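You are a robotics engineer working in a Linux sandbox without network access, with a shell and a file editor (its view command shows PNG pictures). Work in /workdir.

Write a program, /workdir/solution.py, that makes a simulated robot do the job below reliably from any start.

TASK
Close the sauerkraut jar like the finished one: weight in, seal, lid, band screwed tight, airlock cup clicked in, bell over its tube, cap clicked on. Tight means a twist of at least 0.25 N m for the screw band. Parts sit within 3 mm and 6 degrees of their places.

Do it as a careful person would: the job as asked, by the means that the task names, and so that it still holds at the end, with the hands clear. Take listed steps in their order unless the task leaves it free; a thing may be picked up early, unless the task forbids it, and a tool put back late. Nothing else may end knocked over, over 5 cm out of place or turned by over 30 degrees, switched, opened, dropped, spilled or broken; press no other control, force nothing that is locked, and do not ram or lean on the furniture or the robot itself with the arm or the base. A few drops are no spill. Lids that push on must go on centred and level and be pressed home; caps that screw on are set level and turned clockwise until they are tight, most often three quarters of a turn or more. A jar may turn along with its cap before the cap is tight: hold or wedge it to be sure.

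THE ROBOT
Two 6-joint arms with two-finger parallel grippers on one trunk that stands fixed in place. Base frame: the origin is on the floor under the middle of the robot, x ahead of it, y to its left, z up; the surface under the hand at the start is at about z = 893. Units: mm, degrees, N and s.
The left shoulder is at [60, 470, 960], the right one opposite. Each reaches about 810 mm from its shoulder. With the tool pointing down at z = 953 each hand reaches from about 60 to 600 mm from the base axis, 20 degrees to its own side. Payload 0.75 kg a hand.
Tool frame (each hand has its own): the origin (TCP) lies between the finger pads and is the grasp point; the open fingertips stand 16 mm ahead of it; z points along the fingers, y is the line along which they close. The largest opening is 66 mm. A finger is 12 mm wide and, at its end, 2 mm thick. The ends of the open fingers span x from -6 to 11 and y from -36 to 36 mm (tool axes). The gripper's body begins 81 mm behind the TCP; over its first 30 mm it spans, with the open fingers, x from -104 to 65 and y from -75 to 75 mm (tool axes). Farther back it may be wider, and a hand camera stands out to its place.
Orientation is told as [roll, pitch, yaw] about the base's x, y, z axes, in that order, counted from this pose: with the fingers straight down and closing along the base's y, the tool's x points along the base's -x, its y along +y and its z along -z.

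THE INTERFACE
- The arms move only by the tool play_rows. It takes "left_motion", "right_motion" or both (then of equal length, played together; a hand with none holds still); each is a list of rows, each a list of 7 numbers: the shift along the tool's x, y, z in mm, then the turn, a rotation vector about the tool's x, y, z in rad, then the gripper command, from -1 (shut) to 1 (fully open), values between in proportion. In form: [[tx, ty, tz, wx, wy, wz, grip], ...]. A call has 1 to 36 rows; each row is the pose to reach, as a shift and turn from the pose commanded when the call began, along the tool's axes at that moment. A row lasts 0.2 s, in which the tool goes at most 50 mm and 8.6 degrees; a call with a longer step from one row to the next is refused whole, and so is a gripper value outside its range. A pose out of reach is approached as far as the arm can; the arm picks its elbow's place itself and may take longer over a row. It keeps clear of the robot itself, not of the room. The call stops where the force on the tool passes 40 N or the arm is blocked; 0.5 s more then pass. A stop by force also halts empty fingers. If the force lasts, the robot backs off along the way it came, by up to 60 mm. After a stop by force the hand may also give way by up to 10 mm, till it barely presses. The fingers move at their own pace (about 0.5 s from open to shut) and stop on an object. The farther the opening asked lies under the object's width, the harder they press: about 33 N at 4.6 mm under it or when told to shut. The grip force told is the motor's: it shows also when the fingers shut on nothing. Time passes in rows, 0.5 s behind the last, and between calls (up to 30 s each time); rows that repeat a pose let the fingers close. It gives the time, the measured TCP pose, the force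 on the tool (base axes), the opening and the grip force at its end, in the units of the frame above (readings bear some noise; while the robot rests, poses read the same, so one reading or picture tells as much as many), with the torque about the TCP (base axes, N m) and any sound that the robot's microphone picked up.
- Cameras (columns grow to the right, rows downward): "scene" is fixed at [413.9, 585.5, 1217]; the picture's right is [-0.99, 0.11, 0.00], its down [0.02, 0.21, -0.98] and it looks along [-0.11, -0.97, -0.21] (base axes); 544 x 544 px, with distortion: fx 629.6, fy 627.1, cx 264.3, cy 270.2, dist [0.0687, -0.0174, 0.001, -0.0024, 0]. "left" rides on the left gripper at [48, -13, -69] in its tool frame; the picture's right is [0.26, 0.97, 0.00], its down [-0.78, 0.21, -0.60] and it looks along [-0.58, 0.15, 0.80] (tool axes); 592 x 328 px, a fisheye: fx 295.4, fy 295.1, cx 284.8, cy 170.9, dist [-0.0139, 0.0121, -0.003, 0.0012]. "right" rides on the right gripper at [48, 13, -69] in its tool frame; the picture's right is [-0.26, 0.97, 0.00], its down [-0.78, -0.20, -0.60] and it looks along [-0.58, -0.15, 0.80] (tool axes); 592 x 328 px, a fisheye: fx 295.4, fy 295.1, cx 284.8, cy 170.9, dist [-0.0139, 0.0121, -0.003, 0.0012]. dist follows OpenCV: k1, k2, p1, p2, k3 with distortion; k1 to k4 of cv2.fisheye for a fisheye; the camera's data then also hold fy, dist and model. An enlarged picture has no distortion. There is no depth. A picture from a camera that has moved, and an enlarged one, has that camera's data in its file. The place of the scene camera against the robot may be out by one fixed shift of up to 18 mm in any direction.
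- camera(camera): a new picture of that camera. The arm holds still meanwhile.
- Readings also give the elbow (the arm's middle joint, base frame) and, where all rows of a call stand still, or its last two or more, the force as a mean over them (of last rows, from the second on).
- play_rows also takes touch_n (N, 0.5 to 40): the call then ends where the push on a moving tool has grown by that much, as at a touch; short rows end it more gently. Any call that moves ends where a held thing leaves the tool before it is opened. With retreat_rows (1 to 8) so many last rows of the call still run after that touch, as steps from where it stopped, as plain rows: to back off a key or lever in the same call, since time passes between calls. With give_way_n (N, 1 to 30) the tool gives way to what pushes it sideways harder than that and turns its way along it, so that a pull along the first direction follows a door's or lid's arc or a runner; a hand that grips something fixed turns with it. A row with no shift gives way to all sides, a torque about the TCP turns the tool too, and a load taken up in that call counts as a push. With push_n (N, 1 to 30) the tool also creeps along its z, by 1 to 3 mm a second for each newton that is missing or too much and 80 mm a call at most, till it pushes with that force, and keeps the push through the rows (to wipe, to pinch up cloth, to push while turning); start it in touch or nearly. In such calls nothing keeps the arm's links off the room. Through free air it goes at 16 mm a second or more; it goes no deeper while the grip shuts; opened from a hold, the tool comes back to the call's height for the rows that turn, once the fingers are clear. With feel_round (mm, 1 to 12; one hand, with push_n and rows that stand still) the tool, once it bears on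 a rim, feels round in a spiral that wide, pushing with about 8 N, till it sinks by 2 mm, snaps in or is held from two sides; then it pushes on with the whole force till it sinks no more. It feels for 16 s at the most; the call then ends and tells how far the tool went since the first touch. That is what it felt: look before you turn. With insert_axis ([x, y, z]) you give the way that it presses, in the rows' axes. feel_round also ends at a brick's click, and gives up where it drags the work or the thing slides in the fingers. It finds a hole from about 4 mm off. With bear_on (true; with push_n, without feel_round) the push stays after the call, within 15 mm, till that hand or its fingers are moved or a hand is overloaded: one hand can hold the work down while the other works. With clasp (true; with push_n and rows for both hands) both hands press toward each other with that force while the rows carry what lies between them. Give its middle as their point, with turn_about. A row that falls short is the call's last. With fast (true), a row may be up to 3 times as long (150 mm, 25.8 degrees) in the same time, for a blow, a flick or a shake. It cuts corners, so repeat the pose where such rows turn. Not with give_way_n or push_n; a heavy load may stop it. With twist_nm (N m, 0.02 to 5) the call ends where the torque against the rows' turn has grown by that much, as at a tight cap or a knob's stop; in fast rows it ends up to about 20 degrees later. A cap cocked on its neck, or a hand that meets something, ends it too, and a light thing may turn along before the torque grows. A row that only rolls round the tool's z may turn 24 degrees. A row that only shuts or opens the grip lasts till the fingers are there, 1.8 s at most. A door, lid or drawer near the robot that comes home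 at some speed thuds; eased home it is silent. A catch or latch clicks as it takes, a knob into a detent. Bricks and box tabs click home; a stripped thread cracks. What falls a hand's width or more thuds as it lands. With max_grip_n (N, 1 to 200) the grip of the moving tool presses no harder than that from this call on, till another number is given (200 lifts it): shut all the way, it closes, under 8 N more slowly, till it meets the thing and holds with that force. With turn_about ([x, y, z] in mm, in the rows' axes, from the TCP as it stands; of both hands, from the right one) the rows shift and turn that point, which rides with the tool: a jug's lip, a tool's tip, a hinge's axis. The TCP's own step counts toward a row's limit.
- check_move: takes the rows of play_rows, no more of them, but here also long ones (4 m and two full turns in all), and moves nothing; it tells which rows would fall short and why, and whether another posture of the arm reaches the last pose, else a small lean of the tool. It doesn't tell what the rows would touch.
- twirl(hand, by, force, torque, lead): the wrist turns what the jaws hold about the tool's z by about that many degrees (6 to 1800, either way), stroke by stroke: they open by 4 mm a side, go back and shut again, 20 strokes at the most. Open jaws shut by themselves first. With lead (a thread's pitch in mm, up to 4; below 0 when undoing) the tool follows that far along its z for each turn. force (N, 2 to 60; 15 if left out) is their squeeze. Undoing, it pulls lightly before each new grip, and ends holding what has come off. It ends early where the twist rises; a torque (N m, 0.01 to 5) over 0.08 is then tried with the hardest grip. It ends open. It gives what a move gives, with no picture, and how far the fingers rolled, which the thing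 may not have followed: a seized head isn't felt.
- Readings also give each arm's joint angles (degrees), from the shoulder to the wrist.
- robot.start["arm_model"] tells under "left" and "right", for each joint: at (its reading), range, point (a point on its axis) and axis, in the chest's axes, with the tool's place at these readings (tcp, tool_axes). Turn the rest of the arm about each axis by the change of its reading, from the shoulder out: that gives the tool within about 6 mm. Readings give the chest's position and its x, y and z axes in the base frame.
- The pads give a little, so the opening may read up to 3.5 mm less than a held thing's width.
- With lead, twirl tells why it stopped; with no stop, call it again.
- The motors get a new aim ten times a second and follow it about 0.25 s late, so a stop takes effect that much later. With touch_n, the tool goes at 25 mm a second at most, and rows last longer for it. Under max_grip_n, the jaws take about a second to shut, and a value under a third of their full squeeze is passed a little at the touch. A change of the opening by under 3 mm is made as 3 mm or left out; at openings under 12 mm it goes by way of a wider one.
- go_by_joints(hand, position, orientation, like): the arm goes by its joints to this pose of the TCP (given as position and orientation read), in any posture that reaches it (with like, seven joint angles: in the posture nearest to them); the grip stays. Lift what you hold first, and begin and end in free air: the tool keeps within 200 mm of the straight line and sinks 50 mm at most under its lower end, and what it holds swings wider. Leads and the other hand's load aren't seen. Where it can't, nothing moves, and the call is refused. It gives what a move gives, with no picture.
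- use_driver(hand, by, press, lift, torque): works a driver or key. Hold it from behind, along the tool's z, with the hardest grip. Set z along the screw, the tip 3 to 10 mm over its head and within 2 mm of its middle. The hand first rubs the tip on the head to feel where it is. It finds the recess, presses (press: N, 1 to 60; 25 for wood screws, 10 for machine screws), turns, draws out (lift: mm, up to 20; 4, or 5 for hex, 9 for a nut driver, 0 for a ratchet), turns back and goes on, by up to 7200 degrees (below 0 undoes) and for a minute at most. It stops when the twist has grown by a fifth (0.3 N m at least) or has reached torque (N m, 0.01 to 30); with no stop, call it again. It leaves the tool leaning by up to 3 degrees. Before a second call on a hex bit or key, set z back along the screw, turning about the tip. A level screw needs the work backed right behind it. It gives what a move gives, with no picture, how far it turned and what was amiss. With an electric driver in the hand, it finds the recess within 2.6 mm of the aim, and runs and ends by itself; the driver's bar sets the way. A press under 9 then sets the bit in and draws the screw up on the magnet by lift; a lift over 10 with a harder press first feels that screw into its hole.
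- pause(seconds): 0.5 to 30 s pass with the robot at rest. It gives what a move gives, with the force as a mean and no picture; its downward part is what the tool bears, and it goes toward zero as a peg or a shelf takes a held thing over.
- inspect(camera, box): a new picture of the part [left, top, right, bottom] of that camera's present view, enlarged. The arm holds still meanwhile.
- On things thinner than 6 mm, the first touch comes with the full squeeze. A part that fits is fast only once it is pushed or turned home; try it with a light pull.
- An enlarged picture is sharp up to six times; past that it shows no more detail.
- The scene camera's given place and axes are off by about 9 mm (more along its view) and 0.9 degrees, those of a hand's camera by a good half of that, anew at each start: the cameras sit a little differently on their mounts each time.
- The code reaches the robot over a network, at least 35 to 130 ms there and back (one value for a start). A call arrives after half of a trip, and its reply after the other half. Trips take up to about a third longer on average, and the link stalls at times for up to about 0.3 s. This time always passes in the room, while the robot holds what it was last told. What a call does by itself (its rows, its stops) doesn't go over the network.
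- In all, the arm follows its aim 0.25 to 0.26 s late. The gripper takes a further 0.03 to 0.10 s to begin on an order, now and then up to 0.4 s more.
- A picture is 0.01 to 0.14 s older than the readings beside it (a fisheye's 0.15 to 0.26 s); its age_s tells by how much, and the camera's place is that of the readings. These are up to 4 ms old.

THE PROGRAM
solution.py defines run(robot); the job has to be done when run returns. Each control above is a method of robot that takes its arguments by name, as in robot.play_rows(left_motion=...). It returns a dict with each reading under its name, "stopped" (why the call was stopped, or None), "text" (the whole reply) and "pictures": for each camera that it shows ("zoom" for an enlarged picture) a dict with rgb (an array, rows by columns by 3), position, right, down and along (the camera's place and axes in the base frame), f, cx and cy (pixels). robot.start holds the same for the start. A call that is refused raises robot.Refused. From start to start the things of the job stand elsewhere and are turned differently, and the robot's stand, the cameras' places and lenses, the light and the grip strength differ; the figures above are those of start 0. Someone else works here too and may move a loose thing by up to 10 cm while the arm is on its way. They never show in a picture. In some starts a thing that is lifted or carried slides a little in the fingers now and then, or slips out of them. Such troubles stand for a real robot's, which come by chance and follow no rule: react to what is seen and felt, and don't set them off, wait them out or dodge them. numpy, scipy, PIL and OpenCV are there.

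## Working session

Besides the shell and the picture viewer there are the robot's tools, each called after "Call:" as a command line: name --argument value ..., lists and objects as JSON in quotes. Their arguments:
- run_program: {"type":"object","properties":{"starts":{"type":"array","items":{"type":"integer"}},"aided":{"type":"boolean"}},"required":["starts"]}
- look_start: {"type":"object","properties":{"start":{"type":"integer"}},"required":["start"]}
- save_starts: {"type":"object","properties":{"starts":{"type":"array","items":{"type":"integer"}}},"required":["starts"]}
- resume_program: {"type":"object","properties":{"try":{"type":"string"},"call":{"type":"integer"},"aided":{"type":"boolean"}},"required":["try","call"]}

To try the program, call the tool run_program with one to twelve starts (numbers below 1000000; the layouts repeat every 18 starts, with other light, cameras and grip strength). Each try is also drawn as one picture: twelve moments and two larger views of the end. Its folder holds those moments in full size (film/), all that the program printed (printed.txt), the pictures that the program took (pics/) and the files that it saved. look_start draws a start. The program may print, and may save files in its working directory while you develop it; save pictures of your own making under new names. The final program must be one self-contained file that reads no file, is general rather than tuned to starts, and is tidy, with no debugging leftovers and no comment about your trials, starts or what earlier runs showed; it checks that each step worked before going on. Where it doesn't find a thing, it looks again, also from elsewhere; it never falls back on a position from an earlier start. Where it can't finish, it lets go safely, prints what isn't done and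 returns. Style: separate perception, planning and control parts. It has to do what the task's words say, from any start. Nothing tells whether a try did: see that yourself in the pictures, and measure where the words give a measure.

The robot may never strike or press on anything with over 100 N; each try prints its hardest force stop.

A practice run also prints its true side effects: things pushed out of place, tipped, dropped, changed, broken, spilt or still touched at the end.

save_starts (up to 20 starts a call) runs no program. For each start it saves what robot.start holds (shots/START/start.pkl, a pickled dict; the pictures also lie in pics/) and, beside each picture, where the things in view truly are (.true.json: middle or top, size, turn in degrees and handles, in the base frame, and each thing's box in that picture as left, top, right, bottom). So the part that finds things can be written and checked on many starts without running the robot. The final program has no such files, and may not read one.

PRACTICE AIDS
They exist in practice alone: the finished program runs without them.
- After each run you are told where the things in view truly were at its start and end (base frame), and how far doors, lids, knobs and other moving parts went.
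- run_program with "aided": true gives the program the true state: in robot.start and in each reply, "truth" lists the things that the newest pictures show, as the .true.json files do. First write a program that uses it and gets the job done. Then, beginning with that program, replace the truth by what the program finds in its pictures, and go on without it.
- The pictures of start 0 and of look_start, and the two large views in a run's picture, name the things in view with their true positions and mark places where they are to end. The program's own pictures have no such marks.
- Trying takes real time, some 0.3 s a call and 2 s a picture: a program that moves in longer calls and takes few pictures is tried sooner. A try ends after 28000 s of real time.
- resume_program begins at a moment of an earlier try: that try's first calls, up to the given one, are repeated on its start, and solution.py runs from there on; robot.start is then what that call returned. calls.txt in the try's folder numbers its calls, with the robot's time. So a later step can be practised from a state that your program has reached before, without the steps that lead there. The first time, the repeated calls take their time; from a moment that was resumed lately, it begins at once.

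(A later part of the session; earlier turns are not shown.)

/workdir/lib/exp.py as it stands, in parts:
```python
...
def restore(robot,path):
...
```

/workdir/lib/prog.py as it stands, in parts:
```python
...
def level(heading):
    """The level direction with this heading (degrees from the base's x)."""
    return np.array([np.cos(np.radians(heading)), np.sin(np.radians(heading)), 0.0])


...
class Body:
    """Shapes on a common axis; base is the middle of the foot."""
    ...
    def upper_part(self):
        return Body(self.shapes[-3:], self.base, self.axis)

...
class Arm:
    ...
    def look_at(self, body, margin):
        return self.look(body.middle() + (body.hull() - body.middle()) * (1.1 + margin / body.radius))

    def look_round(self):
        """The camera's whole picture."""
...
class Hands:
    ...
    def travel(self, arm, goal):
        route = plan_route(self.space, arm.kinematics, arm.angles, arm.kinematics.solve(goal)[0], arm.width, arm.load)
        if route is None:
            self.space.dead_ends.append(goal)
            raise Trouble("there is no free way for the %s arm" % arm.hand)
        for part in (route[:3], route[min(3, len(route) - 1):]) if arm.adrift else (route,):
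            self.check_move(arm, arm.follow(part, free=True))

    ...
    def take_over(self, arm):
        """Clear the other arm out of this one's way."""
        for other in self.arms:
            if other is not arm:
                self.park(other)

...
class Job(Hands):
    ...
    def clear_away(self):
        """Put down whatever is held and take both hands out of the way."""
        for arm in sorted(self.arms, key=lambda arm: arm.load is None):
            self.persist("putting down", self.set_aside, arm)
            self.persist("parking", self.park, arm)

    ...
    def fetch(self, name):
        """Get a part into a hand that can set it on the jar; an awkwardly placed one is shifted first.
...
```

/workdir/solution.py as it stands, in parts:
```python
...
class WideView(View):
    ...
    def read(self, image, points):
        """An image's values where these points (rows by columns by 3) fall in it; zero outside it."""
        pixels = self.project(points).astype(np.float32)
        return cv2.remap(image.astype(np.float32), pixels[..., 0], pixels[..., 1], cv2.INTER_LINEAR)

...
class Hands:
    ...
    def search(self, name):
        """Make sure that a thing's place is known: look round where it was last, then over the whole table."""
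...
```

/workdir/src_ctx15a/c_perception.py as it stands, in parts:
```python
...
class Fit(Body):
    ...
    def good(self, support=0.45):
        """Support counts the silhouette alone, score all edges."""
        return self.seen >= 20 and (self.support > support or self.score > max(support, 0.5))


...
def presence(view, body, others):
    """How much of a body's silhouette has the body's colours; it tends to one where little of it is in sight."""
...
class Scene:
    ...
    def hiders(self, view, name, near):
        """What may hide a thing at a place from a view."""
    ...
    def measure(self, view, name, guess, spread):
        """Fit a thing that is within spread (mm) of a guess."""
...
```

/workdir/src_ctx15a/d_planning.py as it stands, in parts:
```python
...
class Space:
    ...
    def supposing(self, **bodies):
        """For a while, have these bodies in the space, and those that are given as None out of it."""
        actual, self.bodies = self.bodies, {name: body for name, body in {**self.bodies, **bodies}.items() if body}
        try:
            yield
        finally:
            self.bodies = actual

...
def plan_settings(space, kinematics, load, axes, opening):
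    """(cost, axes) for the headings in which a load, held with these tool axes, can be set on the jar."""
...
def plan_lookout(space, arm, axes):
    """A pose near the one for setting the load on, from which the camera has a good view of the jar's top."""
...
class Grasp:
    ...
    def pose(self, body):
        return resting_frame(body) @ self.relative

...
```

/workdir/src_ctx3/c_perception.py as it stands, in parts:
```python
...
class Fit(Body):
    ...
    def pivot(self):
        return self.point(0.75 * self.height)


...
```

Call:
run_program --starts '[160]' --aided true

```text
start 160: the program ran to its end; ended at 181 s after 132 calls; force stops 0; side effects: none; picture: runs/086_start160/film.png
truly, at the start (base frame, mm): sauerkraut jar middle [450.0, 5.0, 955.0], turned -135.0 degrees; pickle weight middle [344.0, -33.0, 906.0], turned 85.0 degrees; jar seal middle [358.0, -101.0, 898.0], turned 177.0 degrees; airlock lid middle [477.0, -196.0, 904.0], turned -69.0 degrees; airlock bell middle [393.0, -167.0, 908.0], turned -29.0 degrees; screw band middle [430.0, 129.0, 902.0], turned 180.0 degrees; airlock cup middle [640.0, 147.0, 910.0], turned 88.0 degrees; dust cap middle [478.0, -85.0, 899.0], turned -171.0 degrees; waffle iron lid middle [470.0, -348.0, 982.0], turned to -0.0 degrees (shut 0.0, open 100.0); airlock stand middle [532.0, 110.0, 903.0], turned -180.0 degrees; waffle iron dial middle [528.0, -262.0, 929.0], turned to 0.0 degrees (shut 0.0, open 90.0); waffle iron middle [470.0, -365.0, 929.0], turned -180.0 degrees; finished kraut jar middle [620.0, -30.0, 992.0], turned -135.0 degrees; batter jug middle [634.0, -159.0, 943.0], turned 110.0 degrees
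truly, at the end (base frame, mm): sauerkraut jar middle [450.0, 5.0, 955.0], turned -135.0 degrees; pickle weight middle [451.0, 6.0, 996.0], turned 62.0 degrees; jar seal middle [358.0, -101.0, 898.0], turned 177.0 degrees; airlock lid middle [477.0, -196.0, 904.0], turned -69.0 degrees; airlock bell middle [393.0, -167.0, 908.0], turned -29.0 degrees; screw band middle [430.0, 129.0, 902.0], turned 180.0 degrees; airlock cup middle [640.0, 147.0, 910.0], turned 88.0 degrees; dust cap middle [478.0, -85.0, 899.0], turned -171.0 degrees; waffle iron lid middle [470.0, -348.0, 982.0], turned to -0.0 degrees (shut 0.0, open 100.0); waffle iron middle [470.0, -365.0, 929.0], turned -180.0 degrees; waffle iron dial middle [528.0, -262.0, 929.0], turned to 0.0 degrees (shut 0.0, open 90.0)
truly, parts that move: waffle iron lid turns from 0 (shut) to 100 (open) degrees: -0 at the start, -0 to -0 on the way, -0 at the end; waffle iron dial turns from 0 (shut) to 90 (open) degrees: 0 at the start, 0 to 0 on the way, 0 at the end; top baking drawer slides from 0 (shut) to 392 (open) mm: 0 at the start, 0 to 0 on the way, 0 at the end; vacuum pump knob slides from 0 (shut) to 26 (open) mm: -0 at the start, -0 to -0 on the way, -0 at the end; vacuum canister lid turns from 0 (shut) to 102 (open) degrees: -0 at the start, -0 to -0 on the way, -0 at the end; coffee mill crank turns from 0 (shut) to 360 (open) degrees: -0 at the start, -0 to -0 on the way, -0 at the end; vacuum release button slides from 0 (shut) to 3 (open) mm: -0 at the start, -0 to -0 on the way, -0 at the end
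undone []
```

```bash
cd /workdir && cp good_075.py solution.py; d=$(ls -d runs/*_start160 | tail -1); echo $d; grep -n "grasp weight" -A22 $d/out.txt | cut -c1-160 | head -50; cat > t_pres.py <<'EOF'
import re,glob
for f in sorted(glob.glob('runs/0[4-8]*/out.txt')):
    L=open(f).read().split('\n')
    for i,l in enumerate(L):
        m=re.match(r'\[(\d+)\] presence (\w+) ([\d.]+)',l)
        if m and float(m[3])>=0.45:
            def p(s):
                k=re.search(r'\[([-\d. e]+)\] tilt \S+ sup (\S+) (\S+) (\d+)',s[s.index('aim'):])
                v=[float(x) for x in k[1].split()]
                return 'd%.0f s%s/%s n%s'%(sum(x*x for x in v)**.5,k[2],k[3],k[4])
            print(f[5:-8],m[1],m[2],m[3],'|',p(L[i-2]),'|',p(L[i-1]),'| after:',' '.join(L[i-3].split()[1:3]))
EOF
python3 t_pres.py | awk '{c[$1" "$3]++; if (c[$1" "$3]<=3) print}'
```

```text
runs/086_start160
64:[92] grasp weight 10.2 left 36.0
65-[95] aim weight [ 2.26  0.29 -0.74] tilt 0.32 sup 0.91 0.9 176 [0.16 0.09 0.15]
66-[97] aim weight [ 1.07 -0.02 -0.29] tilt 0.23 sup 0.86 0.88 230 [0.1  0.06 0.08]
67-[107] grip 2.31 13.3 20.0
68-[109] load weight [ 0.7  -0.5   0.11] turned 0.22 sup 0.84 0.86 145 w 13.3
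69-[111] aim jar [-0.84  0.16  0.69] tilt 0.23 sup 0.71 0.71 110 [0.13 0.05 0.15]
70-[113] load weight [ 0.01  0.   -0.01] turned 0.12 sup 0.92 0.88 148 w 13.3
71-[115] aim jar [ 0.72  0.5  -0.11] tilt 0.26 sup 0.91 0.76 79 [0.09 0.08 0.13]
72-[121] lined up weight [-0.9  -0.14  0.89]
73-[122] load weight [-0.01  0.    0.  ] turned 0.03 sup 0.84 0.86 148 w 13.3
74-[127] load weight [-0.01 -0.    0.01] turned 0.09 sup 0.75 0.78 145 w 13.3
75-[127] lowered weight 101.0 [1.28 0.2  0.68] 0.55
76-[127] release weight [1.28 0.2  0.68]
77-[131] seat weight [ 1.17  1.04 -1.18] 0.24 0.8 0.81 130
78-[131] CHECKPOINT 2 131
79-[131] TIME 176.3 100.7 wall 189.88 cpu 36.29 table 892.69
80-[131]   ERR jar [ 2.42 -5.73  0.61] [0. 0. 1.] tilt 0
81-[131]   TRUE weight [1. 1.] z [ 90. 116.] tilt 0 yaw 62.0
82-[132] UNDONE []
83-[132] TIME 181.0 100.7 wall 192.66 cpu 36.36 table 892.69
84-[132]   ERR jar [ 2.42 -5.73  0.61] [0. 0. 1.] tilt 0
85-[132]   TRUE weight [1. 1.] z [ 90. 116.] tilt 0 yaw 62.0
040_start25 320 cup 0.98 | d3 s0.41/0.47 n176 | d3 s0.44/0.49 n103 | after: aim cup
040_start35 329 jar 1.0 | d0 s0.0/0.0 n0 | d0 s0.0/0.0 n0 | after: load cup
044_start43 166 jar 0.62 | d2 s0.34/0.48 n133 | d3 s0.35/0.51 n92 | after: pressing left
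044_start43 170 jar 0.63 | d1 s0.23/0.46 n195 | d0 s0.31/0.5 n138 | after: presence jar
045_start40 235 jar 0.76 | d2 s0.42/0.43 n216 | d2 s0.47/0.52 n129 | after: moving jar
045_start40 248 jar 0.79 | d1 s0.38/0.4 n218 | d1 s0.47/0.51 n128 | after: neck 52.9
045_start40 347 jar 1.0 | d0 s0.0/0.0 n0 | d23 s0.29/0.26 n50 | after: load cup
045_start41 214 jar 0.76 | d2 s0.4/0.42 n216 | d4 s0.42/0.49 n128 | after: moving jar
045_start43 219 jar 0.81 | d2 s0.35/0.47 n207 | d2 s0.42/0.5 n118 | after: moving jar
045_start43 235 jar 0.82 | d1 s0.3/0.42 n211 | d1 s0.43/0.49 n119 | after: neck 53.4
045_start51 238 jar 0.79 | d1 s0.43/0.49 n219 | d1 s0.47/0.52 n123 | after: neck 52.4
045_start53 255 jar 0.82 | d1 s0.36/0.43 n211 | d1 s0.39/0.48 n124 | after: moving jar
045_start53 271 jar 0.81 | d1 s0.35/0.44 n214 | d1 s0.37/0.5 n119 | after: neck 54.2
045_start53 373 jar 1.0 | d0 s0.0/0.0 n0 | d0 s0.0/0.0 n0 | after: load cup
045_start56 263 jar 0.81 | d3 s0.32/0.33 n217 | d2 s0.38/0.39 n123 | after: moving jar
045_start56 276 jar 0.8 | d3 s0.28/0.33 n217 | d2 s0.48/0.39 n123 | after: neck 54.1
046_start53 347 jar 1.0 | d2 s0.24/0.24 n12 | d0 s0.0/0.0 n0 | after: load cup
058_start65 356 jar 1.0 | d1 s0.95/0.88 n19 | d1 s1.0/0.94 n13 | after: load cup
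058_start65 377 jar 1.0 | d0 s0.0/0.0 n0 | d0 s0.0/0.0 n0 | after: load cup
058_start83 367 cup 0.89 | d10 s0.25/0.24 n177 | d17 s0.24/0.29 n104 | after: grasp cup
058_start83 371 cup 0.86 | d4 s0.3/0.23 n224 | d49 s0.24/0.35 n45 | after: presence cup
058_start83 392 cup 0.9 | d2 s0.24/0.22 n173 | d4 s0.34/0.27 n96 | after: grasp cup
065_start129 316 jar 1.0 | d0 s0.0/0.0 n0 | d3 s0.0/0.0 n0 | after: load cup
069_start141 366 jar 1.0 | d0 s0.0/0.0 n0 | d0 s0.0/0.0 n0 | after: load cup
```

```bash
cd /workdir && grep CHECKPOINT runs/086_start160/out.txt runs/076_start148/out.txt runs/076_start149/out.txt | cut -c1-70 | tr '\n' ';'; cat > lib/t_stale.py <<'EOF'
from exp import *
def stale(robot,ck,name):
    R,J=restore(robot,ck); prog.print=lambda *a:R.p('PRINT',*a)
    arm=J.fetch(name); true=J.bodies['jar']; J.take_over(arm)
    for r,h in [(0,0)]+[(r,h) for r in (25,45,70,95) for h in range(0,360,45)]:
        known=Body(true.shapes,true.base+r*level(h+r)); J.bodies['jar']=known
        try:
            s=plan_settings(J.space,arm.kinematics,arm.load,arm.pose.R,arm.width)
            if not s: continue
            with J.space.supposing(real=true):
                J.travel(arm,plan_lookout(J.space,arm,s[0][1]))
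        except Trouble as t: R.p('skip',t); continue
        guess=known.upper_part(); out=[]
        for margin in (8,30):
            view=arm.look_at(guess,margin); fit=J.scene.measure(view,'jar',guess,margin)
            out.append('d%.0f err%.0f s%.2f/%.2f n%d %s'%(np.linalg.norm(fit.pivot()-guess.pivot()),np.linalg.norm(fit.pivot()-true.upper_part().pivot()),fit.support,fit.score,fit.seen,'GOOD' if fit.good(0.45 if margin<30 else 0.55) else '-'))
        view=arm.look_round()
        R.p('STALE',r,h,'|',out[0],'|',out[1],'| presence',presence(view,known,J.scene.hiders(view,'jar',known)))
    J.bodies['jar']=true; J.clear_away()
EOF
grep -n "def supposing" -A12 src/d_planning.py; sed -n 218,226p src/c_perception.py
cat > solution.py <<'EOF'
import sys
sys.path.insert(0,'/workdir/lib')
from t_stale import stale
def run(robot): stale(robot,'086_start160/ck_1.pkl','weight')
EOF
```

```text
runs/086_start160/out.txt:[92] CHECKPOINT 1 92;runs/086_start160/out.txt:[131] CHECKPOINT 2 131;runs/076_start148/out.txt:[93] CHECKPOINT 1 93;runs/076_start148/out.txt:[128] CHECKPOINT 2 128;runs/076_start148/out.txt:[195] CHECKPOINT 3 195;runs/076_start148/out.txt:[234] CHECKPOINT 4 234;runs/076_start148/out.txt:[305] CHECKPOINT 5 305;runs/076_start148/out.txt:[383] CHECKPOINT 6 383;runs/076_start148/out.txt:[419] CHECKPOINT 7 419;runs/076_start148/out.txt:[498] CHECKPOINT 8 498;runs/076_start149/out.txt:[91] CHECKPOINT 1 91;runs/076_start149/out.txt:[123] CHECKPOINT 2 123;runs/076_start149/out.txt:[184] CHECKPOINT 3 184;runs/076_start149/out.txt:[233] CHECKPOINT 4 233;runs/076_start149/out.txt:[296] CHECKPOINT 5 296;runs/076_start149/out.txt:[352] CHECKPOINT 6 352;runs/076_start149/out.txt:[388] CHECKPOINT 7 388;runs/076_start149/out.txt:[447] CHECKPOINT 8 447;27:    def supposing(self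, **bodies):
28-        """For a while, have these bodies in the space, and those that are given as None out of it."""
29-        actual, self.bodies = self.bodies, {name: body for name, body in {**self.bodies, **bodies}.items() if body}
30-        try:
31-            yield
32-        finally:
33-            self.bodies = actual
34-
35-    def distance(self, points, skip=()):
36-        """How near these points come to anything but the table and the skipped bodies."""
37-        cells = (points - np.r_[self.CELLS[0, 0], self.scene.table + self.HEIGHTS[0]]) / self.CELL
38-        least = min(60.0, ndimage.map_coordinates(self.field, cells.T, order=1, mode="nearest").min())
39-        for name, body in self.bodies.items():
class Fit(Body):
    """A body as found in a view, with the share of its outline that the picture bears out."""
    support, score, seen, cov = 0.0, 0.0, 0, 1e4 * np.eye(5)

    def good(self, support=0.45):
        """Support counts the silhouette alone, score all edges."""
        return self.seen >= 20 and (self.support > support or self.score > max(support, 0.5))
```

Call:
resume_program --try "086_start160" --call 92 --aided true

```text
start 160: the program ran to its end; ended at 270 s after 133 calls; force stops 0; side effects: none; picture: runs/087_start160/film.png
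truly, at the start (base frame, mm): sauerkraut jar middle [450.0, 5.0, 955.0], turned -135.0 degrees; pickle weight middle [344.0, -33.0, 906.0], turned 85.0 degrees; jar seal middle [358.0, -101.0, 898.0], turned 177.0 degrees; airlock lid middle [477.0, -196.0, 904.0], turned -69.0 degrees; airlock bell middle [393.0, -167.0, 908.0], turned -29.0 degrees; screw band middle [430.0, 129.0, 902.0], turned 180.0 degrees; airlock cup middle [640.0, 147.0, 910.0], turned 88.0 degrees; dust cap middle [478.0, -85.0, 899.0], turned -171.0 degrees; waffle iron lid middle [470.0, -348.0, 982.0], turned to -0.0 degrees (shut 0.0, open 100.0); airlock stand middle [532.0, 110.0, 903.0], turned -180.0 degrees; waffle iron dial middle [528.0, -262.0, 929.0], turned to 0.0 degrees (shut 0.0, open 90.0); waffle iron middle [470.0, -365.0, 929.0], turned -180.0 degrees; finished kraut jar middle [620.0, -30.0, 992.0], turned -135.0 degrees; batter jug middle [634.0, -159.0, 943.0], turned 110.0 degrees
truly, at the end (base frame, mm): sauerkraut jar middle [450.0, 5.0, 955.0], turned -135.0 degrees; pickle weight middle [389.0, 57.0, 906.0], turned 84.0 degrees; jar seal middle [358.0, -101.0, 898.0], turned 177.0 degrees; airlock lid middle [477.0, -196.0, 904.0], turned -69.0 degrees; airlock bell middle [393.0, -167.0, 908.0], turned -29.0 degrees; screw band middle [430.0, 129.0, 902.0], turned 180.0 degrees; airlock cup middle [640.0, 147.0, 910.0], turned 88.0 degrees; dust cap middle [478.0, -85.0, 899.0], turned -171.0 degrees; waffle iron lid middle [470.0, -348.0, 982.0], turned to -0.0 degrees (shut 0.0, open 100.0); waffle iron middle [470.0, -365.0, 929.0], turned -180.0 degrees; waffle iron dial middle [528.0, -262.0, 929.0], turned to 0.0 degrees (shut 0.0, open 90.0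)
truly, parts that move: waffle iron lid turns from 0 (shut) to 100 (open) degrees: -0 at the start, -0 to -0 on the way, -0 at the end; waffle iron dial turns from 0 (shut) to 90 (open) degrees: 0 at the start, 0 to 0 on the way, 0 at the end; top baking drawer slides from 0 (shut) to 392 (open) mm: 0 at the start, 0 to 0 on the way, 0 at the end; vacuum pump knob slides from 0 (shut) to 26 (open) mm: -0 at the start, -0 to -0 on the way, -0 at the end; vacuum canister lid turns from 0 (shut) to 102 (open) degrees: -0 at the start, -0 to -0 on the way, -0 at the end; coffee mill crank turns from 0 (shut) to 360 (open) degrees: -0 at the start, -0 to -0 on the way, -0 at the end; second baking drawer slides from 0 (shut) to 392 (open) mm: 0 at the start, 0 to 0 on the way, 0 at the end
```

```bash
cd /workdir && d=$(ls -d runs/*_start160 | tail -1); grep -E "STALE|skip" $d/out.txt | cut -c1-130; cat > solution.py <<'EOF'
import sys
sys.path.insert(0,'/workdir/lib')
from t_stale import stale
def run(robot): stale(robot,'076_start149/ck_7.pkl','cap')
EOF
```

```text
[113] STALE 0 0 | d1 err1 s0.67/0.72 n116 GOOD | d2 err2 s0.73/0.76 n74 GOOD | presence 0.89
[117] STALE 25 0 | d19 err21 s0.20/0.26 n87 - | d21 err12 s0.60/0.52 n58 GOOD | presence 0.29
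[121] STALE 25 45 | d13 err22 s0.16/0.15 n102 - | d25 err1 s0.69/0.76 n67 GOOD | presence 0.47
[125] STALE 25 90 | d23 err37 s0.28/0.24 n130 - | d26 err6 s0.69/0.48 n76 GOOD | presence 0.78
[129] STALE 25 135 | d10 err25 s0.21/0.36 n131 - | d26 err7 s0.64/0.51 n89 GOOD | presence 0.98
[133] STALE 25 180 | d20 err31 s0.28/0.25 n141 - | d24 err1 s0.72/0.69 n92 GOOD | presence 0.66
[137] STALE 25 225 | d2 err25 s0.21/0.18 n108 - | d25 err1 s0.71/0.77 n77 GOOD | presence 0.45
[141] STALE 25 270 | d23 err35 s0.14/0.19 n101 - | d25 err1 s0.82/0.85 n62 GOOD | presence 0.29
[145] STALE 25 315 | d2 err25 s0.13/0.11 n87 - | d21 err12 s0.31/0.54 n63 - | presence 0.19
[149] STALE 45 0 | d8 err48 s0.20/0.22 n116 - | d13 err51 s0.33/0.25 n77 - | presence 0.15
[153] STALE 45 45 | d4 err49 s0.26/0.17 n119 - | d30 err38 s0.26/0.25 n68 - | presence 0.36
[157] STALE 45 90 | d21 err52 s0.21/0.26 n133 - | d29 err17 s0.36/0.36 n83 - | presence 0.83
[161] STALE 45 135 | d24 err53 s0.28/0.25 n150 - | d43 err5 s0.61/0.49 n103 GOOD | presence 0.78
[165] STALE 45 180 | d3 err45 s0.18/0.20 n114 - | d7 err47 s0.24/0.26 n69 - | presence 0.31
[169] STALE 45 225 | d3 err47 s0.14/0.16 n131 - | d3 err47 s0.11/0.19 n91 - | presence 0.19
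[173] STALE 45 315 | d14 err46 s0.13/0.15 n75 - | d5 err47 s0.07/0.17 n68 - | presence 0.13
[177] STALE 70 0 | d13 err66 s0.24/0.18 n107 - | d14 err69 s0.22/0.24 n75 - | presence 0.14
[181] STALE 70 45 | d0 err70 s0.30/0.18 n110 - | d28 err46 s0.26/0.24 n66 - | presence 0.36
[185] STALE 70 90 | d13 err59 s0.14/0.28 n123 - | d35 err38 s0.35/0.42 n87 - | presence 0.75
[189] STALE 70 135 | d20 err64 s0.22/0.18 n106 - | d23 err51 s0.10/0.21 n92 - | presence 0.27
[193] STALE 70 180 | d10 err73 s0.19/0.14 n117 - | d28 err52 s0.22/0.27 n92 - | presence 0.08
[197] STALE 70 315 | d1 err70 s0.10/0.17 n113 - | d21 err59 s0.27/0.19 n55 - | presence 0.13
[201] STALE 95 0 | d1 err94 s0.18/0.20 n115 - | d2 err93 s0.18/0.21 n78 - | presence 0.13
[205] STALE 95 45 | d2 err97 s0.18/0.24 n111 - | d4 err98 s0.22/0.27 n71 - | presence 0.27
[209] STALE 95 90 | d15 err95 s0.17/0.18 n109 - | d23 err93 s0.16/0.24 n60 - | presence 0.31
[213] STALE 95 135 | d2 err95 s0.18/0.11 n135 - | d2 err93 s0.12/0.13 n96 - | presence 0.08
[217] STALE 95 315 | d19 err97 s0.18/0.12 n104 - | d17 err87 s0.24/0.22 n65 - | presence 0.12
```

Call:
resume_program --try "076_start149" --call 388 --aided true

```text
start 149: the program ran to its end; ended at 821 s after 125 calls; force stops 0; side effects: none; picture: runs/088_start149/film.png
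truly, at the start (base frame, mm): sauerkraut jar middle [460.0, 11.0, 955.0], turned -116.0 degrees; pickle weight middle [306.0, 134.0, 906.0], turned 66.0 degrees; jar seal middle [334.0, 40.0, 898.0], turned 30.0 degrees; airlock lid middle [360.0, -45.0, 904.0], turned 174.0 degrees; airlock bell middle [473.0, -174.0, 908.0], turned 69.0 degrees; screw band middle [439.0, 126.0, 902.0], turned -35.0 degrees; airlock cup middle [613.0, 98.0, 910.0], turned -17.0 degrees; dust cap middle [439.0, -88.0, 899.0], turned 178.0 degrees; airlock stand middle [532.0, 110.0, 903.0], turned -180.0 degrees; waffle iron lid middle [470.0, -348.0, 982.0], turned to -0.0 degrees (shut 0.0, open 100.0); waffle iron dial middle [528.0, -262.0, 929.0], turned to 0.0 degrees (shut 0.0, open 90.0); waffle iron middle [470.0, -365.0, 929.0], turned -180.0 degrees; finished kraut jar middle [620.0, -30.0, 992.0], turned -135.0 degrees; batter jug middle [634.0, -159.0, 943.0], turned 110.0 degrees
truly, at the end (base frame, mm): sauerkraut jar middle [359.0, 59.0, 955.0], turned -121.0 degrees; pickle weight middle [358.0, 58.0, 996.0], turned 44.0 degrees; jar seal middle [359.0, 59.0, 1016.0], turned 16.0 degrees; airlock lid middle [358.0, 58.0, 1026.0], turned -150.0 degrees; airlock bell middle [357.0, 58.0, 1061.0], turned 171.0 degrees; screw band middle [359.0, 59.0, 1016.0], turned 172.0 degrees; airlock cup middle [358.0, 58.0, 1055.0], turned 64.0 degrees; dust cap middle [430.0, -82.0, 899.0], turned 178.0 degrees; waffle iron lid middle [470.0, -348.0, 982.0], turned to -0.0 degrees (shut 0.0, open 100.0); waffle iron middle [470.0, -365.0, 929.0], turned -180.0 degrees; waffle iron dial middle [528.0, -262.0, 929.0], turned to 0.0 degrees (shut 0.0, open 90.0)
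truly, parts that move: waffle iron lid turns from 0 (shut) to 100 (open) degrees: -0 at the start, -0 to -0 on the way, -0 at the end; waffle iron dial turns from 0 (shut) to 90 (open) degrees: 0 at the start, 0 to 0 on the way, 0 at the end; top baking drawer slides from 0 (shut) to 392 (open) mm: 0 at the start, 0 to 0 on the way, 0 at the end; vacuum pump knob slides from 0 (shut) to 26 (open) mm: -0 at the start, -0 to -0 on the way, -0 at the end; vacuum canister lid turns from 0 (shut) to 102 (open) degrees: -0 at the start, -0 to -0 on the way, -0 at the end; vacuum release button slides from 0 (shut) to 3 (open) mm: -0 at the start, -0 to -0 on the way, -0 at the end; coffee mill crank turns from 0 (shut) to 360 (open) degrees: -0 at the start, -0 to -0 on the way, -0 at the end; second baking drawer slides from 0 (shut) to 392 (open) mm: 0 at the start, 0 to 0 on the way, 0 at the end
```

```bash
cd /workdir && cp good_075.py solution.py; d=$(ls -d runs/*_start149 | tail -1); grep -E "STALE|skip" $d/out.txt | cut -c1-130
```

```text
[405] STALE 0 0 | d4 err4 s0.74/0.41 n119 GOOD | d1 err1 s0.88/0.49 n83 GOOD | presence 0.54
[409] STALE 25 0 | d14 err17 s0.39/0.38 n121 - | d17 err17 s0.49/0.41 n83 - | presence 0.94
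[413] STALE 25 45 | d12 err30 s0.38/0.27 n124 - | d33 err39 s0.36/0.48 n66 - | presence 0.4
[417] STALE 25 90 | d17 err33 s0.54/0.46 n115 GOOD | d17 err30 s0.48/0.46 n78 - | presence 0.94
[421] STALE 25 135 | d19 err40 s0.54/0.51 n104 GOOD | d27 err50 s0.46/0.43 n91 - | presence 0.82
[425] STALE 25 180 | d19 err42 s0.31/0.33 n126 - | d25 err48 s0.57/0.45 n86 GOOD | presence 0.52
[429] STALE 25 225 | d13 err34 s0.38/0.34 n118 - | d24 err38 s0.44/0.36 n84 - | presence 0.4
[433] STALE 25 270 | d4 err26 s0.46/0.33 n132 GOOD | d8 err30 s0.42/0.33 n90 - | presence 0.65
[437] STALE 25 315 | d3 err28 s0.41/0.35 n128 - | d5 err26 s0.38/0.35 n86 - | presence 0.82
[441] STALE 45 45 | d10 err50 s0.25/0.31 n124 - | d20 err36 s0.34/0.40 n76 - | presence 0.68
[445] STALE 45 90 | d16 err48 s0.49/0.44 n130 GOOD | d19 err52 s0.43/0.47 n81 - | presence 0.98
[449] STALE 45 135 | d2 err46 s0.47/0.45 n131 GOOD | d5 err48 s0.42/0.45 n90 - | presence 0.89
[453] STALE 45 180 | d22 err62 s0.36/0.29 n122 - | d27 err65 s0.42/0.39 n87 - | presence 0.43
[457] STALE 45 225 | d4 err45 s0.33/0.27 n133 - | d32 err46 s0.17/0.33 n40 - | presence 0.55
[461] STALE 45 270 | d12 err38 s0.50/0.41 n132 GOOD | d15 err33 s0.54/0.40 n85 - | presence 0.7
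[465] STALE 45 315 | d12 err48 s0.29/0.32 n121 - | d22 err26 s0.27/0.35 n81 - | presence 0.62
[469] STALE 70 90 | d16 err75 s0.42/0.46 n134 - | d24 err90 s0.42/0.44 n81 - | presence 1.0
[473] STALE 70 135 | d16 err83 s0.44/0.37 n138 - | d32 err99 s0.46/0.44 n90 - | presence 0.71
[477] STALE 70 180 | d6 err74 s0.34/0.25 n122 - | d23 err68 s0.29/0.28 n79 - | presence 0.32
[481] STALE 70 225 | d10 err64 s0.35/0.26 n132 - | d25 err53 s0.21/0.32 n88 - | presence 0.41
[485] STALE 70 270 | d11 err63 s0.35/0.36 n125 - | d30 err46 s0.44/0.42 n88 - | presence 0.69
[489] STALE 95 45 | d13 err88 s0.31/0.33 n125 - | d31 err77 s0.34/0.38 n84 - | presence 0.47
[493] STALE 95 90 | d3 err97 s0.35/0.39 n123 - | d26 err117 s0.38/0.42 n92 - | presence 0.97
[497] STALE 95 135 | d3 err96 s0.47/0.37 n116 GOOD | d25 err104 s0.49/0.39 n87 - | presence 0.25
[501] STALE 95 180 | d5 err92 s0.30/0.19 n133 - | d25 err98 s0.27/0.24 n45 - | presence 0.25
[505] STALE 95 225 | d3 err92 s0.29/0.21 n131 - | d25 err71 s0.36/0.33 n85 - | presence 0.31
```

```bash
cd /workdir && d=runs/088_start149; ls $d/ov | sed -n 1,14p | tr '\n' ' '; python3 mont.py /tmp/m.png 4 375 $d/ov/403_jar.jpg $d/ov/404_jar.jpg $d/ov/415_jar.jpg $d/ov/416_jar.jpg $d/ov/447_jar.jpg $d/ov/448_jar.jpg $d/ov/467_jar.jpg $d/ov/468_jar.jpg $d/ov/459_jar.jpg $d/ov/460_jar.jpg $d/ov/495_jar.jpg $d/ov/496_jar.jpg; sed -n 141,272p src/c_perception.py; grep -n "def upper_part" -A10 src/*.py
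```

```text
393_cap.jpg 395_cap.jpg 401_held.jpg 403_jar.jpg 404_jar.jpg 407_jar.jpg 408_jar.jpg 411_jar.jpg 412_jar.jpg 415_jar.jpg 416_jar.jpg 419_jar.jpg 420_jar.jpg 423_jar.jpg class Outline:
    """The edge points of a body that a view should show."""

    def __init__(self, view, body, others, spacing=7):
        frame, eye = body.frame(), view.pose.p
        step = max(0.7, spacing * np.linalg.norm(body.point(body.height) - eye) / view.f)
        rows = []
        for shape in body.shapes:
            points, tangents, outward, faces, contour = shape.edges(frame.local(eye), step)
            rows.append((frame.apply(points), tangents @ frame.R.T, outward @ frame.R.T,
                         np.array(shape.colours, "U8")[faces], contour))
        points, tangents, outward, colours, contour = (np.concatenate(part) for part in zip(*rows))
        pixels = view.project(points)
        along = unit(view.project(points + 0.01 * tangents) - pixels)
        normals = np.c_[-along[:, 1], along[:, 0]]
        normals *= np.where(np.sum(normals * (view.project(points + 0.01 * outward) - pixels), 1) < 0, -1, 1)[:, None]
        lifted = points + 0.25 * outward - eye
        keep = view.inside(pixels, 4) & (view.pose.local(points)[:, 2] > 10)
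        keep &= nearest([body, *others], eye, unit(lifted)) > np.linalg.norm(lifted, axis=1) - 0.3
        border = contour & np.isinf(body.depth(eye[None], view.rays(pixels + 3 * normals), clear=True))
        self.points, self.pixels, self.normals, self.colours, self.border = (
            part[keep] for part in (points, pixels, normals, colours, border))


def edge_peaks(view, pixels, normals, reach, faint=0.035):
    """Edges that cross the lines through these pixels: offsets (px), trust from 0 to 1, and the lines' pixels."""
    steps = np.arange(-reach - 2, reach + 3)
    lines = pixels[:, None] + steps[None, :, None] * normals[:, None]
    along = np.c_[-normals[:, 1], normals[:, 0]][:, None]
    strips = [np.log(view.sample(view.smooth, lines + k * along) + 20) for k in (-3, -1.5, 0, 1.5, 3)]
    mean = np.mean(strips, axis=0)
    contrast = np.linalg.norm(mean[:, 2:] - mean[:, :-2], axis=2)
    sideways = np.linalg.norm(strips[4] - strips[0], axis=2)[:, 1:-1] / 3
    strength = np.maximum(contrast - sideways, 0) * view.inside(lines[:, 1:-1], 1)
    before, here, after = strength[:, :-2], strength[:, 1:-1], strength[:, 2:]
    offsets = steps[2:-2] + np.clip(0.5 * (before - after) / np.minimum(before - 2 * here + after, -1e-6), -1, 1)
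    return offsets, ((here >= before) & (here > after)) * here ** 2 / (here ** 2 + faint ** 2), lines[:, 2:-2]


def likeliest(offsets, trust):
    """Of the edges on each line, the best one near the line's middle."""
    reach = offsets.shape[1] // 2
    best = np.argmax(trust * np.exp(-0.5 * (np.arange(-reach, reach + 1) / (0.6 * reach)) ** 2), axis=1)
    rows = np.arange(len(best))
    return offsets[rows, best], trust[rows, best]


def find_edges(view, outline, reach):
    """For each outline point, the offset to the likeliest edge of the right colour, and the trust in it."""
    faint = np.where(outline.colours == "ice", 0.018, 0.035)[:, None]
    offsets, trust, lines = edge_peaks(view, outline.pixels, outline.normals, reach, faint)
    for colour in set(outline.colours) - {"glass"}:
        rows, floor = outline.colours == colour, 0.6 if colour == "ice" else 0.1
        inner, outer = (view.sample(view.likeness(colour), lines[rows] + k * outline.normals[rows][:, None])
                        for k in (-3, 3))
        trust[rows] *= np.where(outline.border[rows][:, None], (floor + (1 - floor) * inner) * (1 - 0.6 * outer),
                                0.6 * (floor + (1 - floor) * np.maximum(inner, outer)))
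    return likeliest(offsets, trust)


def offset_rates(view, points, normals):
    """How fast each point's picture moves along its normal (px) as the point moves (mm)."""
    q = view.pose.local(points)
    rates = np.c_[normals, -np.sum(normals * q[:, :2], 1) / q[:, 2]] * view.f / q[:, 2:]
    return rates @ view.pose.R.T


def robust_step(rates, offsets, trust, reach, prior, back):
    """The change of parameters that best explains edge offsets, and its covariance."""
    change, noise = np.zeros(rates.shape[1]), 0.7 + 0.6 * reach
    for scale in (reach, 0.6 * reach, 0.4 * reach, 0.3 * reach):
        weight = trust / (1 + ((offsets - rates @ change) / scale) ** 2) ** 2 / noise ** 2
        matrix = rates.T @ (rates * weight[:, None]) + prior
        change = np.linalg.solve(matrix, rates.T @ (weight * offsets) + prior @ back)
    return change, np.linalg.inv(matrix)


class Fit(Body):
    """A body as found in a view, with the share of its outline that the picture bears out."""
    support, score, seen, cov = 0.0, 0.0, 0, 1e4 * np.eye(5)

    def good(self, support=0.45):
        """Support counts the silhouette alone, score all edges."""
        return self.seen >= 20 and (self.support > support or self.score > max(support, 0.5))


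class Doubt:
    """How far a guess may be off: shifts (mm) along some axes and turns (degrees) about them."""

    def __init__(self, shift, tilt, axes=np.eye(3)):
        self.shift = axes @ np.diag(np.broadcast_to(shift, 3) ** -2.0) @ axes.T
        self.tilt = axes @ np.diag(np.radians(np.broadcast_to(tilt, 3)) ** -2.0) @ axes.T

    def weights(self, sideways):
        return block_diag(self.shift, sideways.T @ self.tilt @ sideways)


def refine(view, guess, doubt, others=(), start=None, reaches=(16, 12, 8, 6, 4, 3, 3)):
    """Fit a body's pose to the edges in a view. The guess serves as a prior."""
    fit = Fit(guess.shapes, (start or guess).base, (start or guess).axis)
    for reach in reaches:
        outline = Outline(view, fit, others)
        if len(outline.points) < 12:
            return Fit(fit.shapes, fit.base, fit.axis)
        offsets, trust = find_edges(view, outline, reach)
        pivot, sideways = fit.pivot(), np.array(across(fit.axis)).T
        rates = offset_rates(view, outline.points, outline.normals)
        rates = np.c_[rates, np.cross(outline.points - pivot, rates) @ sideways]
        back = np.r_[guess.pivot() - pivot, np.cross(fit.axis, guess.axis) @ sideways]
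        change, cov = robust_step(rates, offsets, trust, reach, doubt.weights(sideways), back)
        moved = fit.placed(pivot + change[:3], turn(sideways @ change[3:]) @ fit.axis)
        fit = Fit(moved.shapes, moved.base, moved.axis)
        good = np.minimum(trust / 0.35, 1) * (np.abs(offsets - rates @ change) < 1.5)
        telling = np.where(view.washed_out(outline.pixels, outline.normals), 0.25, 1.0)
        fit.seen, fit.score, fit.cov = int(outline.border.sum()), np.average(good, weights=telling), cov
        fit.support = np.average(good, weights=telling * outline.border) if fit.seen >= 12 else fit.score
    return fit


def best_fit(view, guess, doubt, others=(), start=None, thorough=False):
    """Fit a body; if the fit is weak, or where asked, also from some places nearby."""
    scale = view.f / np.linalg.norm(guess.middle() - view.pose.p)
    reach = int(np.clip(3.5 * scale, 12, 26))
    best = refine(view, guess, doubt, others, start, (reach, 3 * reach // 4, reach // 2, 6, 4, 3, 3))
    if thorough or best.support < 0.6:
        along = unit(guess.middle() - view.pose.p)
        for way in (best.axis, unit(np.cross(best.axis, along) + 1e-6), 1.5 * along):
            for side in (-2, 2):
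                fit = refine(view, guess, doubt, others, Body(best.shapes, best.base + side * way, best.axis), (8, 6, 4, 3, 3))
                best = max(best, fit, key=lambda entry: entry.score)
    return best

src/a_geometry.py:283:    def upper_part(self):
src/a_geometry.py-284-        return Body(self.shapes[-3:], self.base, self.axis)
src/a_geometry.py-285-
src/a_geometry.py-286-    def lies(self):
src/a_geometry.py-287-        return abs(self.axis[2]) < 0.7
src/a_geometry.py-288-
src/a_geometry.py-289-    def upside_down(self):
src/a_geometry.py-290-        return self.axis[2] <= -0.7
src/a_geometry.py-291-
src/a_geometry.py-292-    def lower_end(self):
src/a_geometry.py-293-        return self.point(self.height * self.upside_down())
```

View /tmp/m.png

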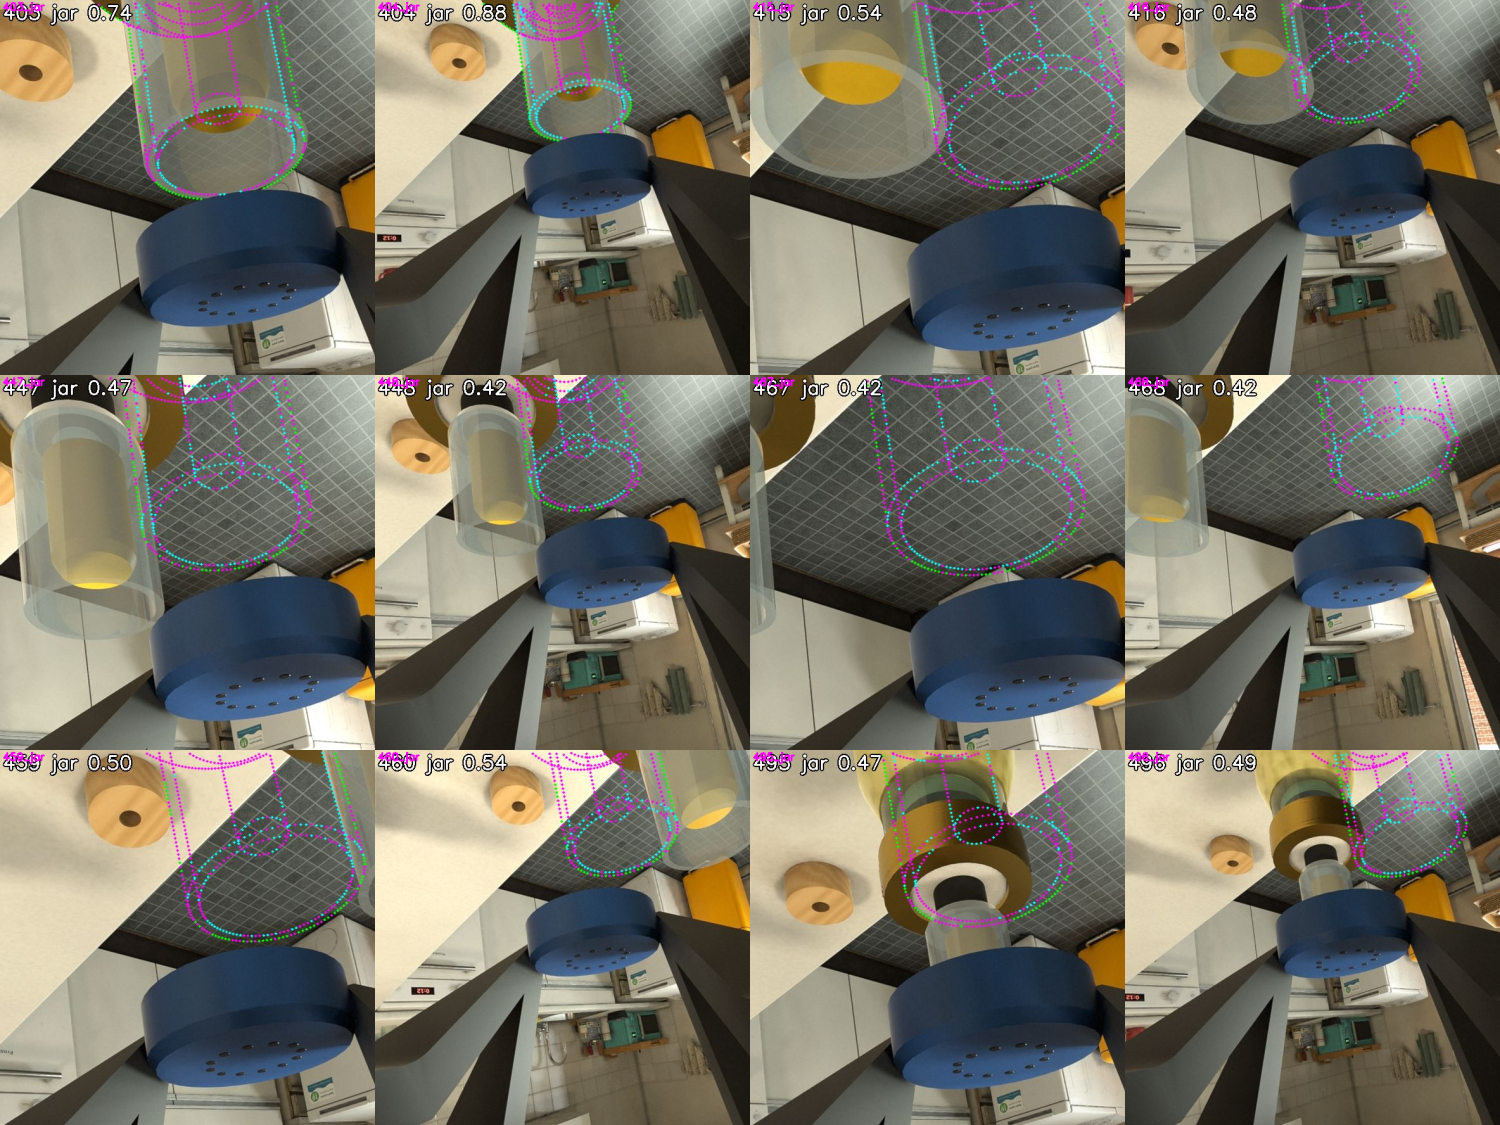

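```bash
cd /workdir && grep -n "def colours_seen" -A14 src/a_geometry.py; grep -n "def hull" -A8 src/a_geometry.py; grep -n "def opaque" -A4 src/a_geometry.py; grep -n "def share_in_sight" -A6 src/c_perception.py; grep -n "def jar_shapes" -A5 src/c_perception.py; grep -n "presence(\|NECK_HEIGHT =" src/*.py; cat ed.py
```

```text
318:    def colours_seen(self, eye, directions):
319-        """The colour that each ray meets; an opaque part shows through a clear one."""
320-        frame, colours, depths = self.frame(), [np.full(len(directions), "")], [np.full(len(directions), 1e9)]
321-        for shape in self.shapes:
322-            depth, face = shape.hits(frame.local(eye)[None], directions @ frame.R)
323-            colours.append(np.array(shape.colours)[face])
324-            depths.append(depth + 1e3 * shape.clear)
325-        return np.choose(np.argmin(depths, axis=0), colours)
303:    def hull(self, count=12):
304-        """Points round the body's rims."""
305-        phi = np.linspace(0, 2 * np.pi, count, endpoint=False)
306-        return self.frame().apply(np.concatenate([revolve(c, phi) for s in self.shapes for c in s.corners]))
307-
308-    def distance(self, points):
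309-        local = self.frame().local(points)
310-        return np.min([shape.distance(local) for shape in self.shapes], axis=0)
311-
277:    def opaque(self):
278-        return Body([Shape(shape.corners, shape.colours) for shape in self.shapes], self.base, self.axis)
279-
280-    def tilt(self):
281-        return angle_between(self.axis, UP)
514:    def share_in_sight(self, tool, points, hiders):
515-        """The share of these points that are well inside the picture with nothing in front of them."""
516-        off_centre, eye = np.abs(self.pixels(tool, points) - self.size / 2), (tool @ self.mount).p
517-        clear = nearest(hiders, eye, unit(points - eye), clear=True) > np.linalg.norm(points - eye, axis=1)
518-        return float(np.mean(clear & np.all(off_centre < np.array([0.65, 0.46]) * self.size[1], axis=1)))
519-
520-    def view(self, picture, opening, load, kind=View):
602:    def jar_shapes(self, without=None):
603-        """The jar with the parts that are on it. Those that lie loose inside are no guide to its place."""
604-        return SHAPES["jar"] + [SHAPES[part][0].raised(foot) for part, foot in self.fitted.items()
605-                                if part not in ("weight", "bell", without)]
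606-
607-    def add_to_jar(self, name, height):
src/c_perception.py:359:def presence(view, body, others):
src/d_planning.py:480:NECK_HEIGHT = 98.0
src/f_task.py:173:        trace("presence", name, presence(view, known, self.scene.hiders(view, name, known)))
src/f_task.py:174:        if presence(view, known, self.scene.hiders(view, name, known)) < 0.45:
def sub(p,a,b):
    p='/workdir/src/'+p; s=open(p).read(); assert s.count(a)==1,(s.count(a),a); open(p,'w').write(s.replace(a,b))
def between(p,a,b,new):
    p='/workdir/src/'+p; s=open(p).read(); assert s.count(a)==1,(s.count(a),a); i=s.index(a); j=s.index(b,i+1) if b else len(s); open(p,'w').write(s[:i]+new+s[j:])
```

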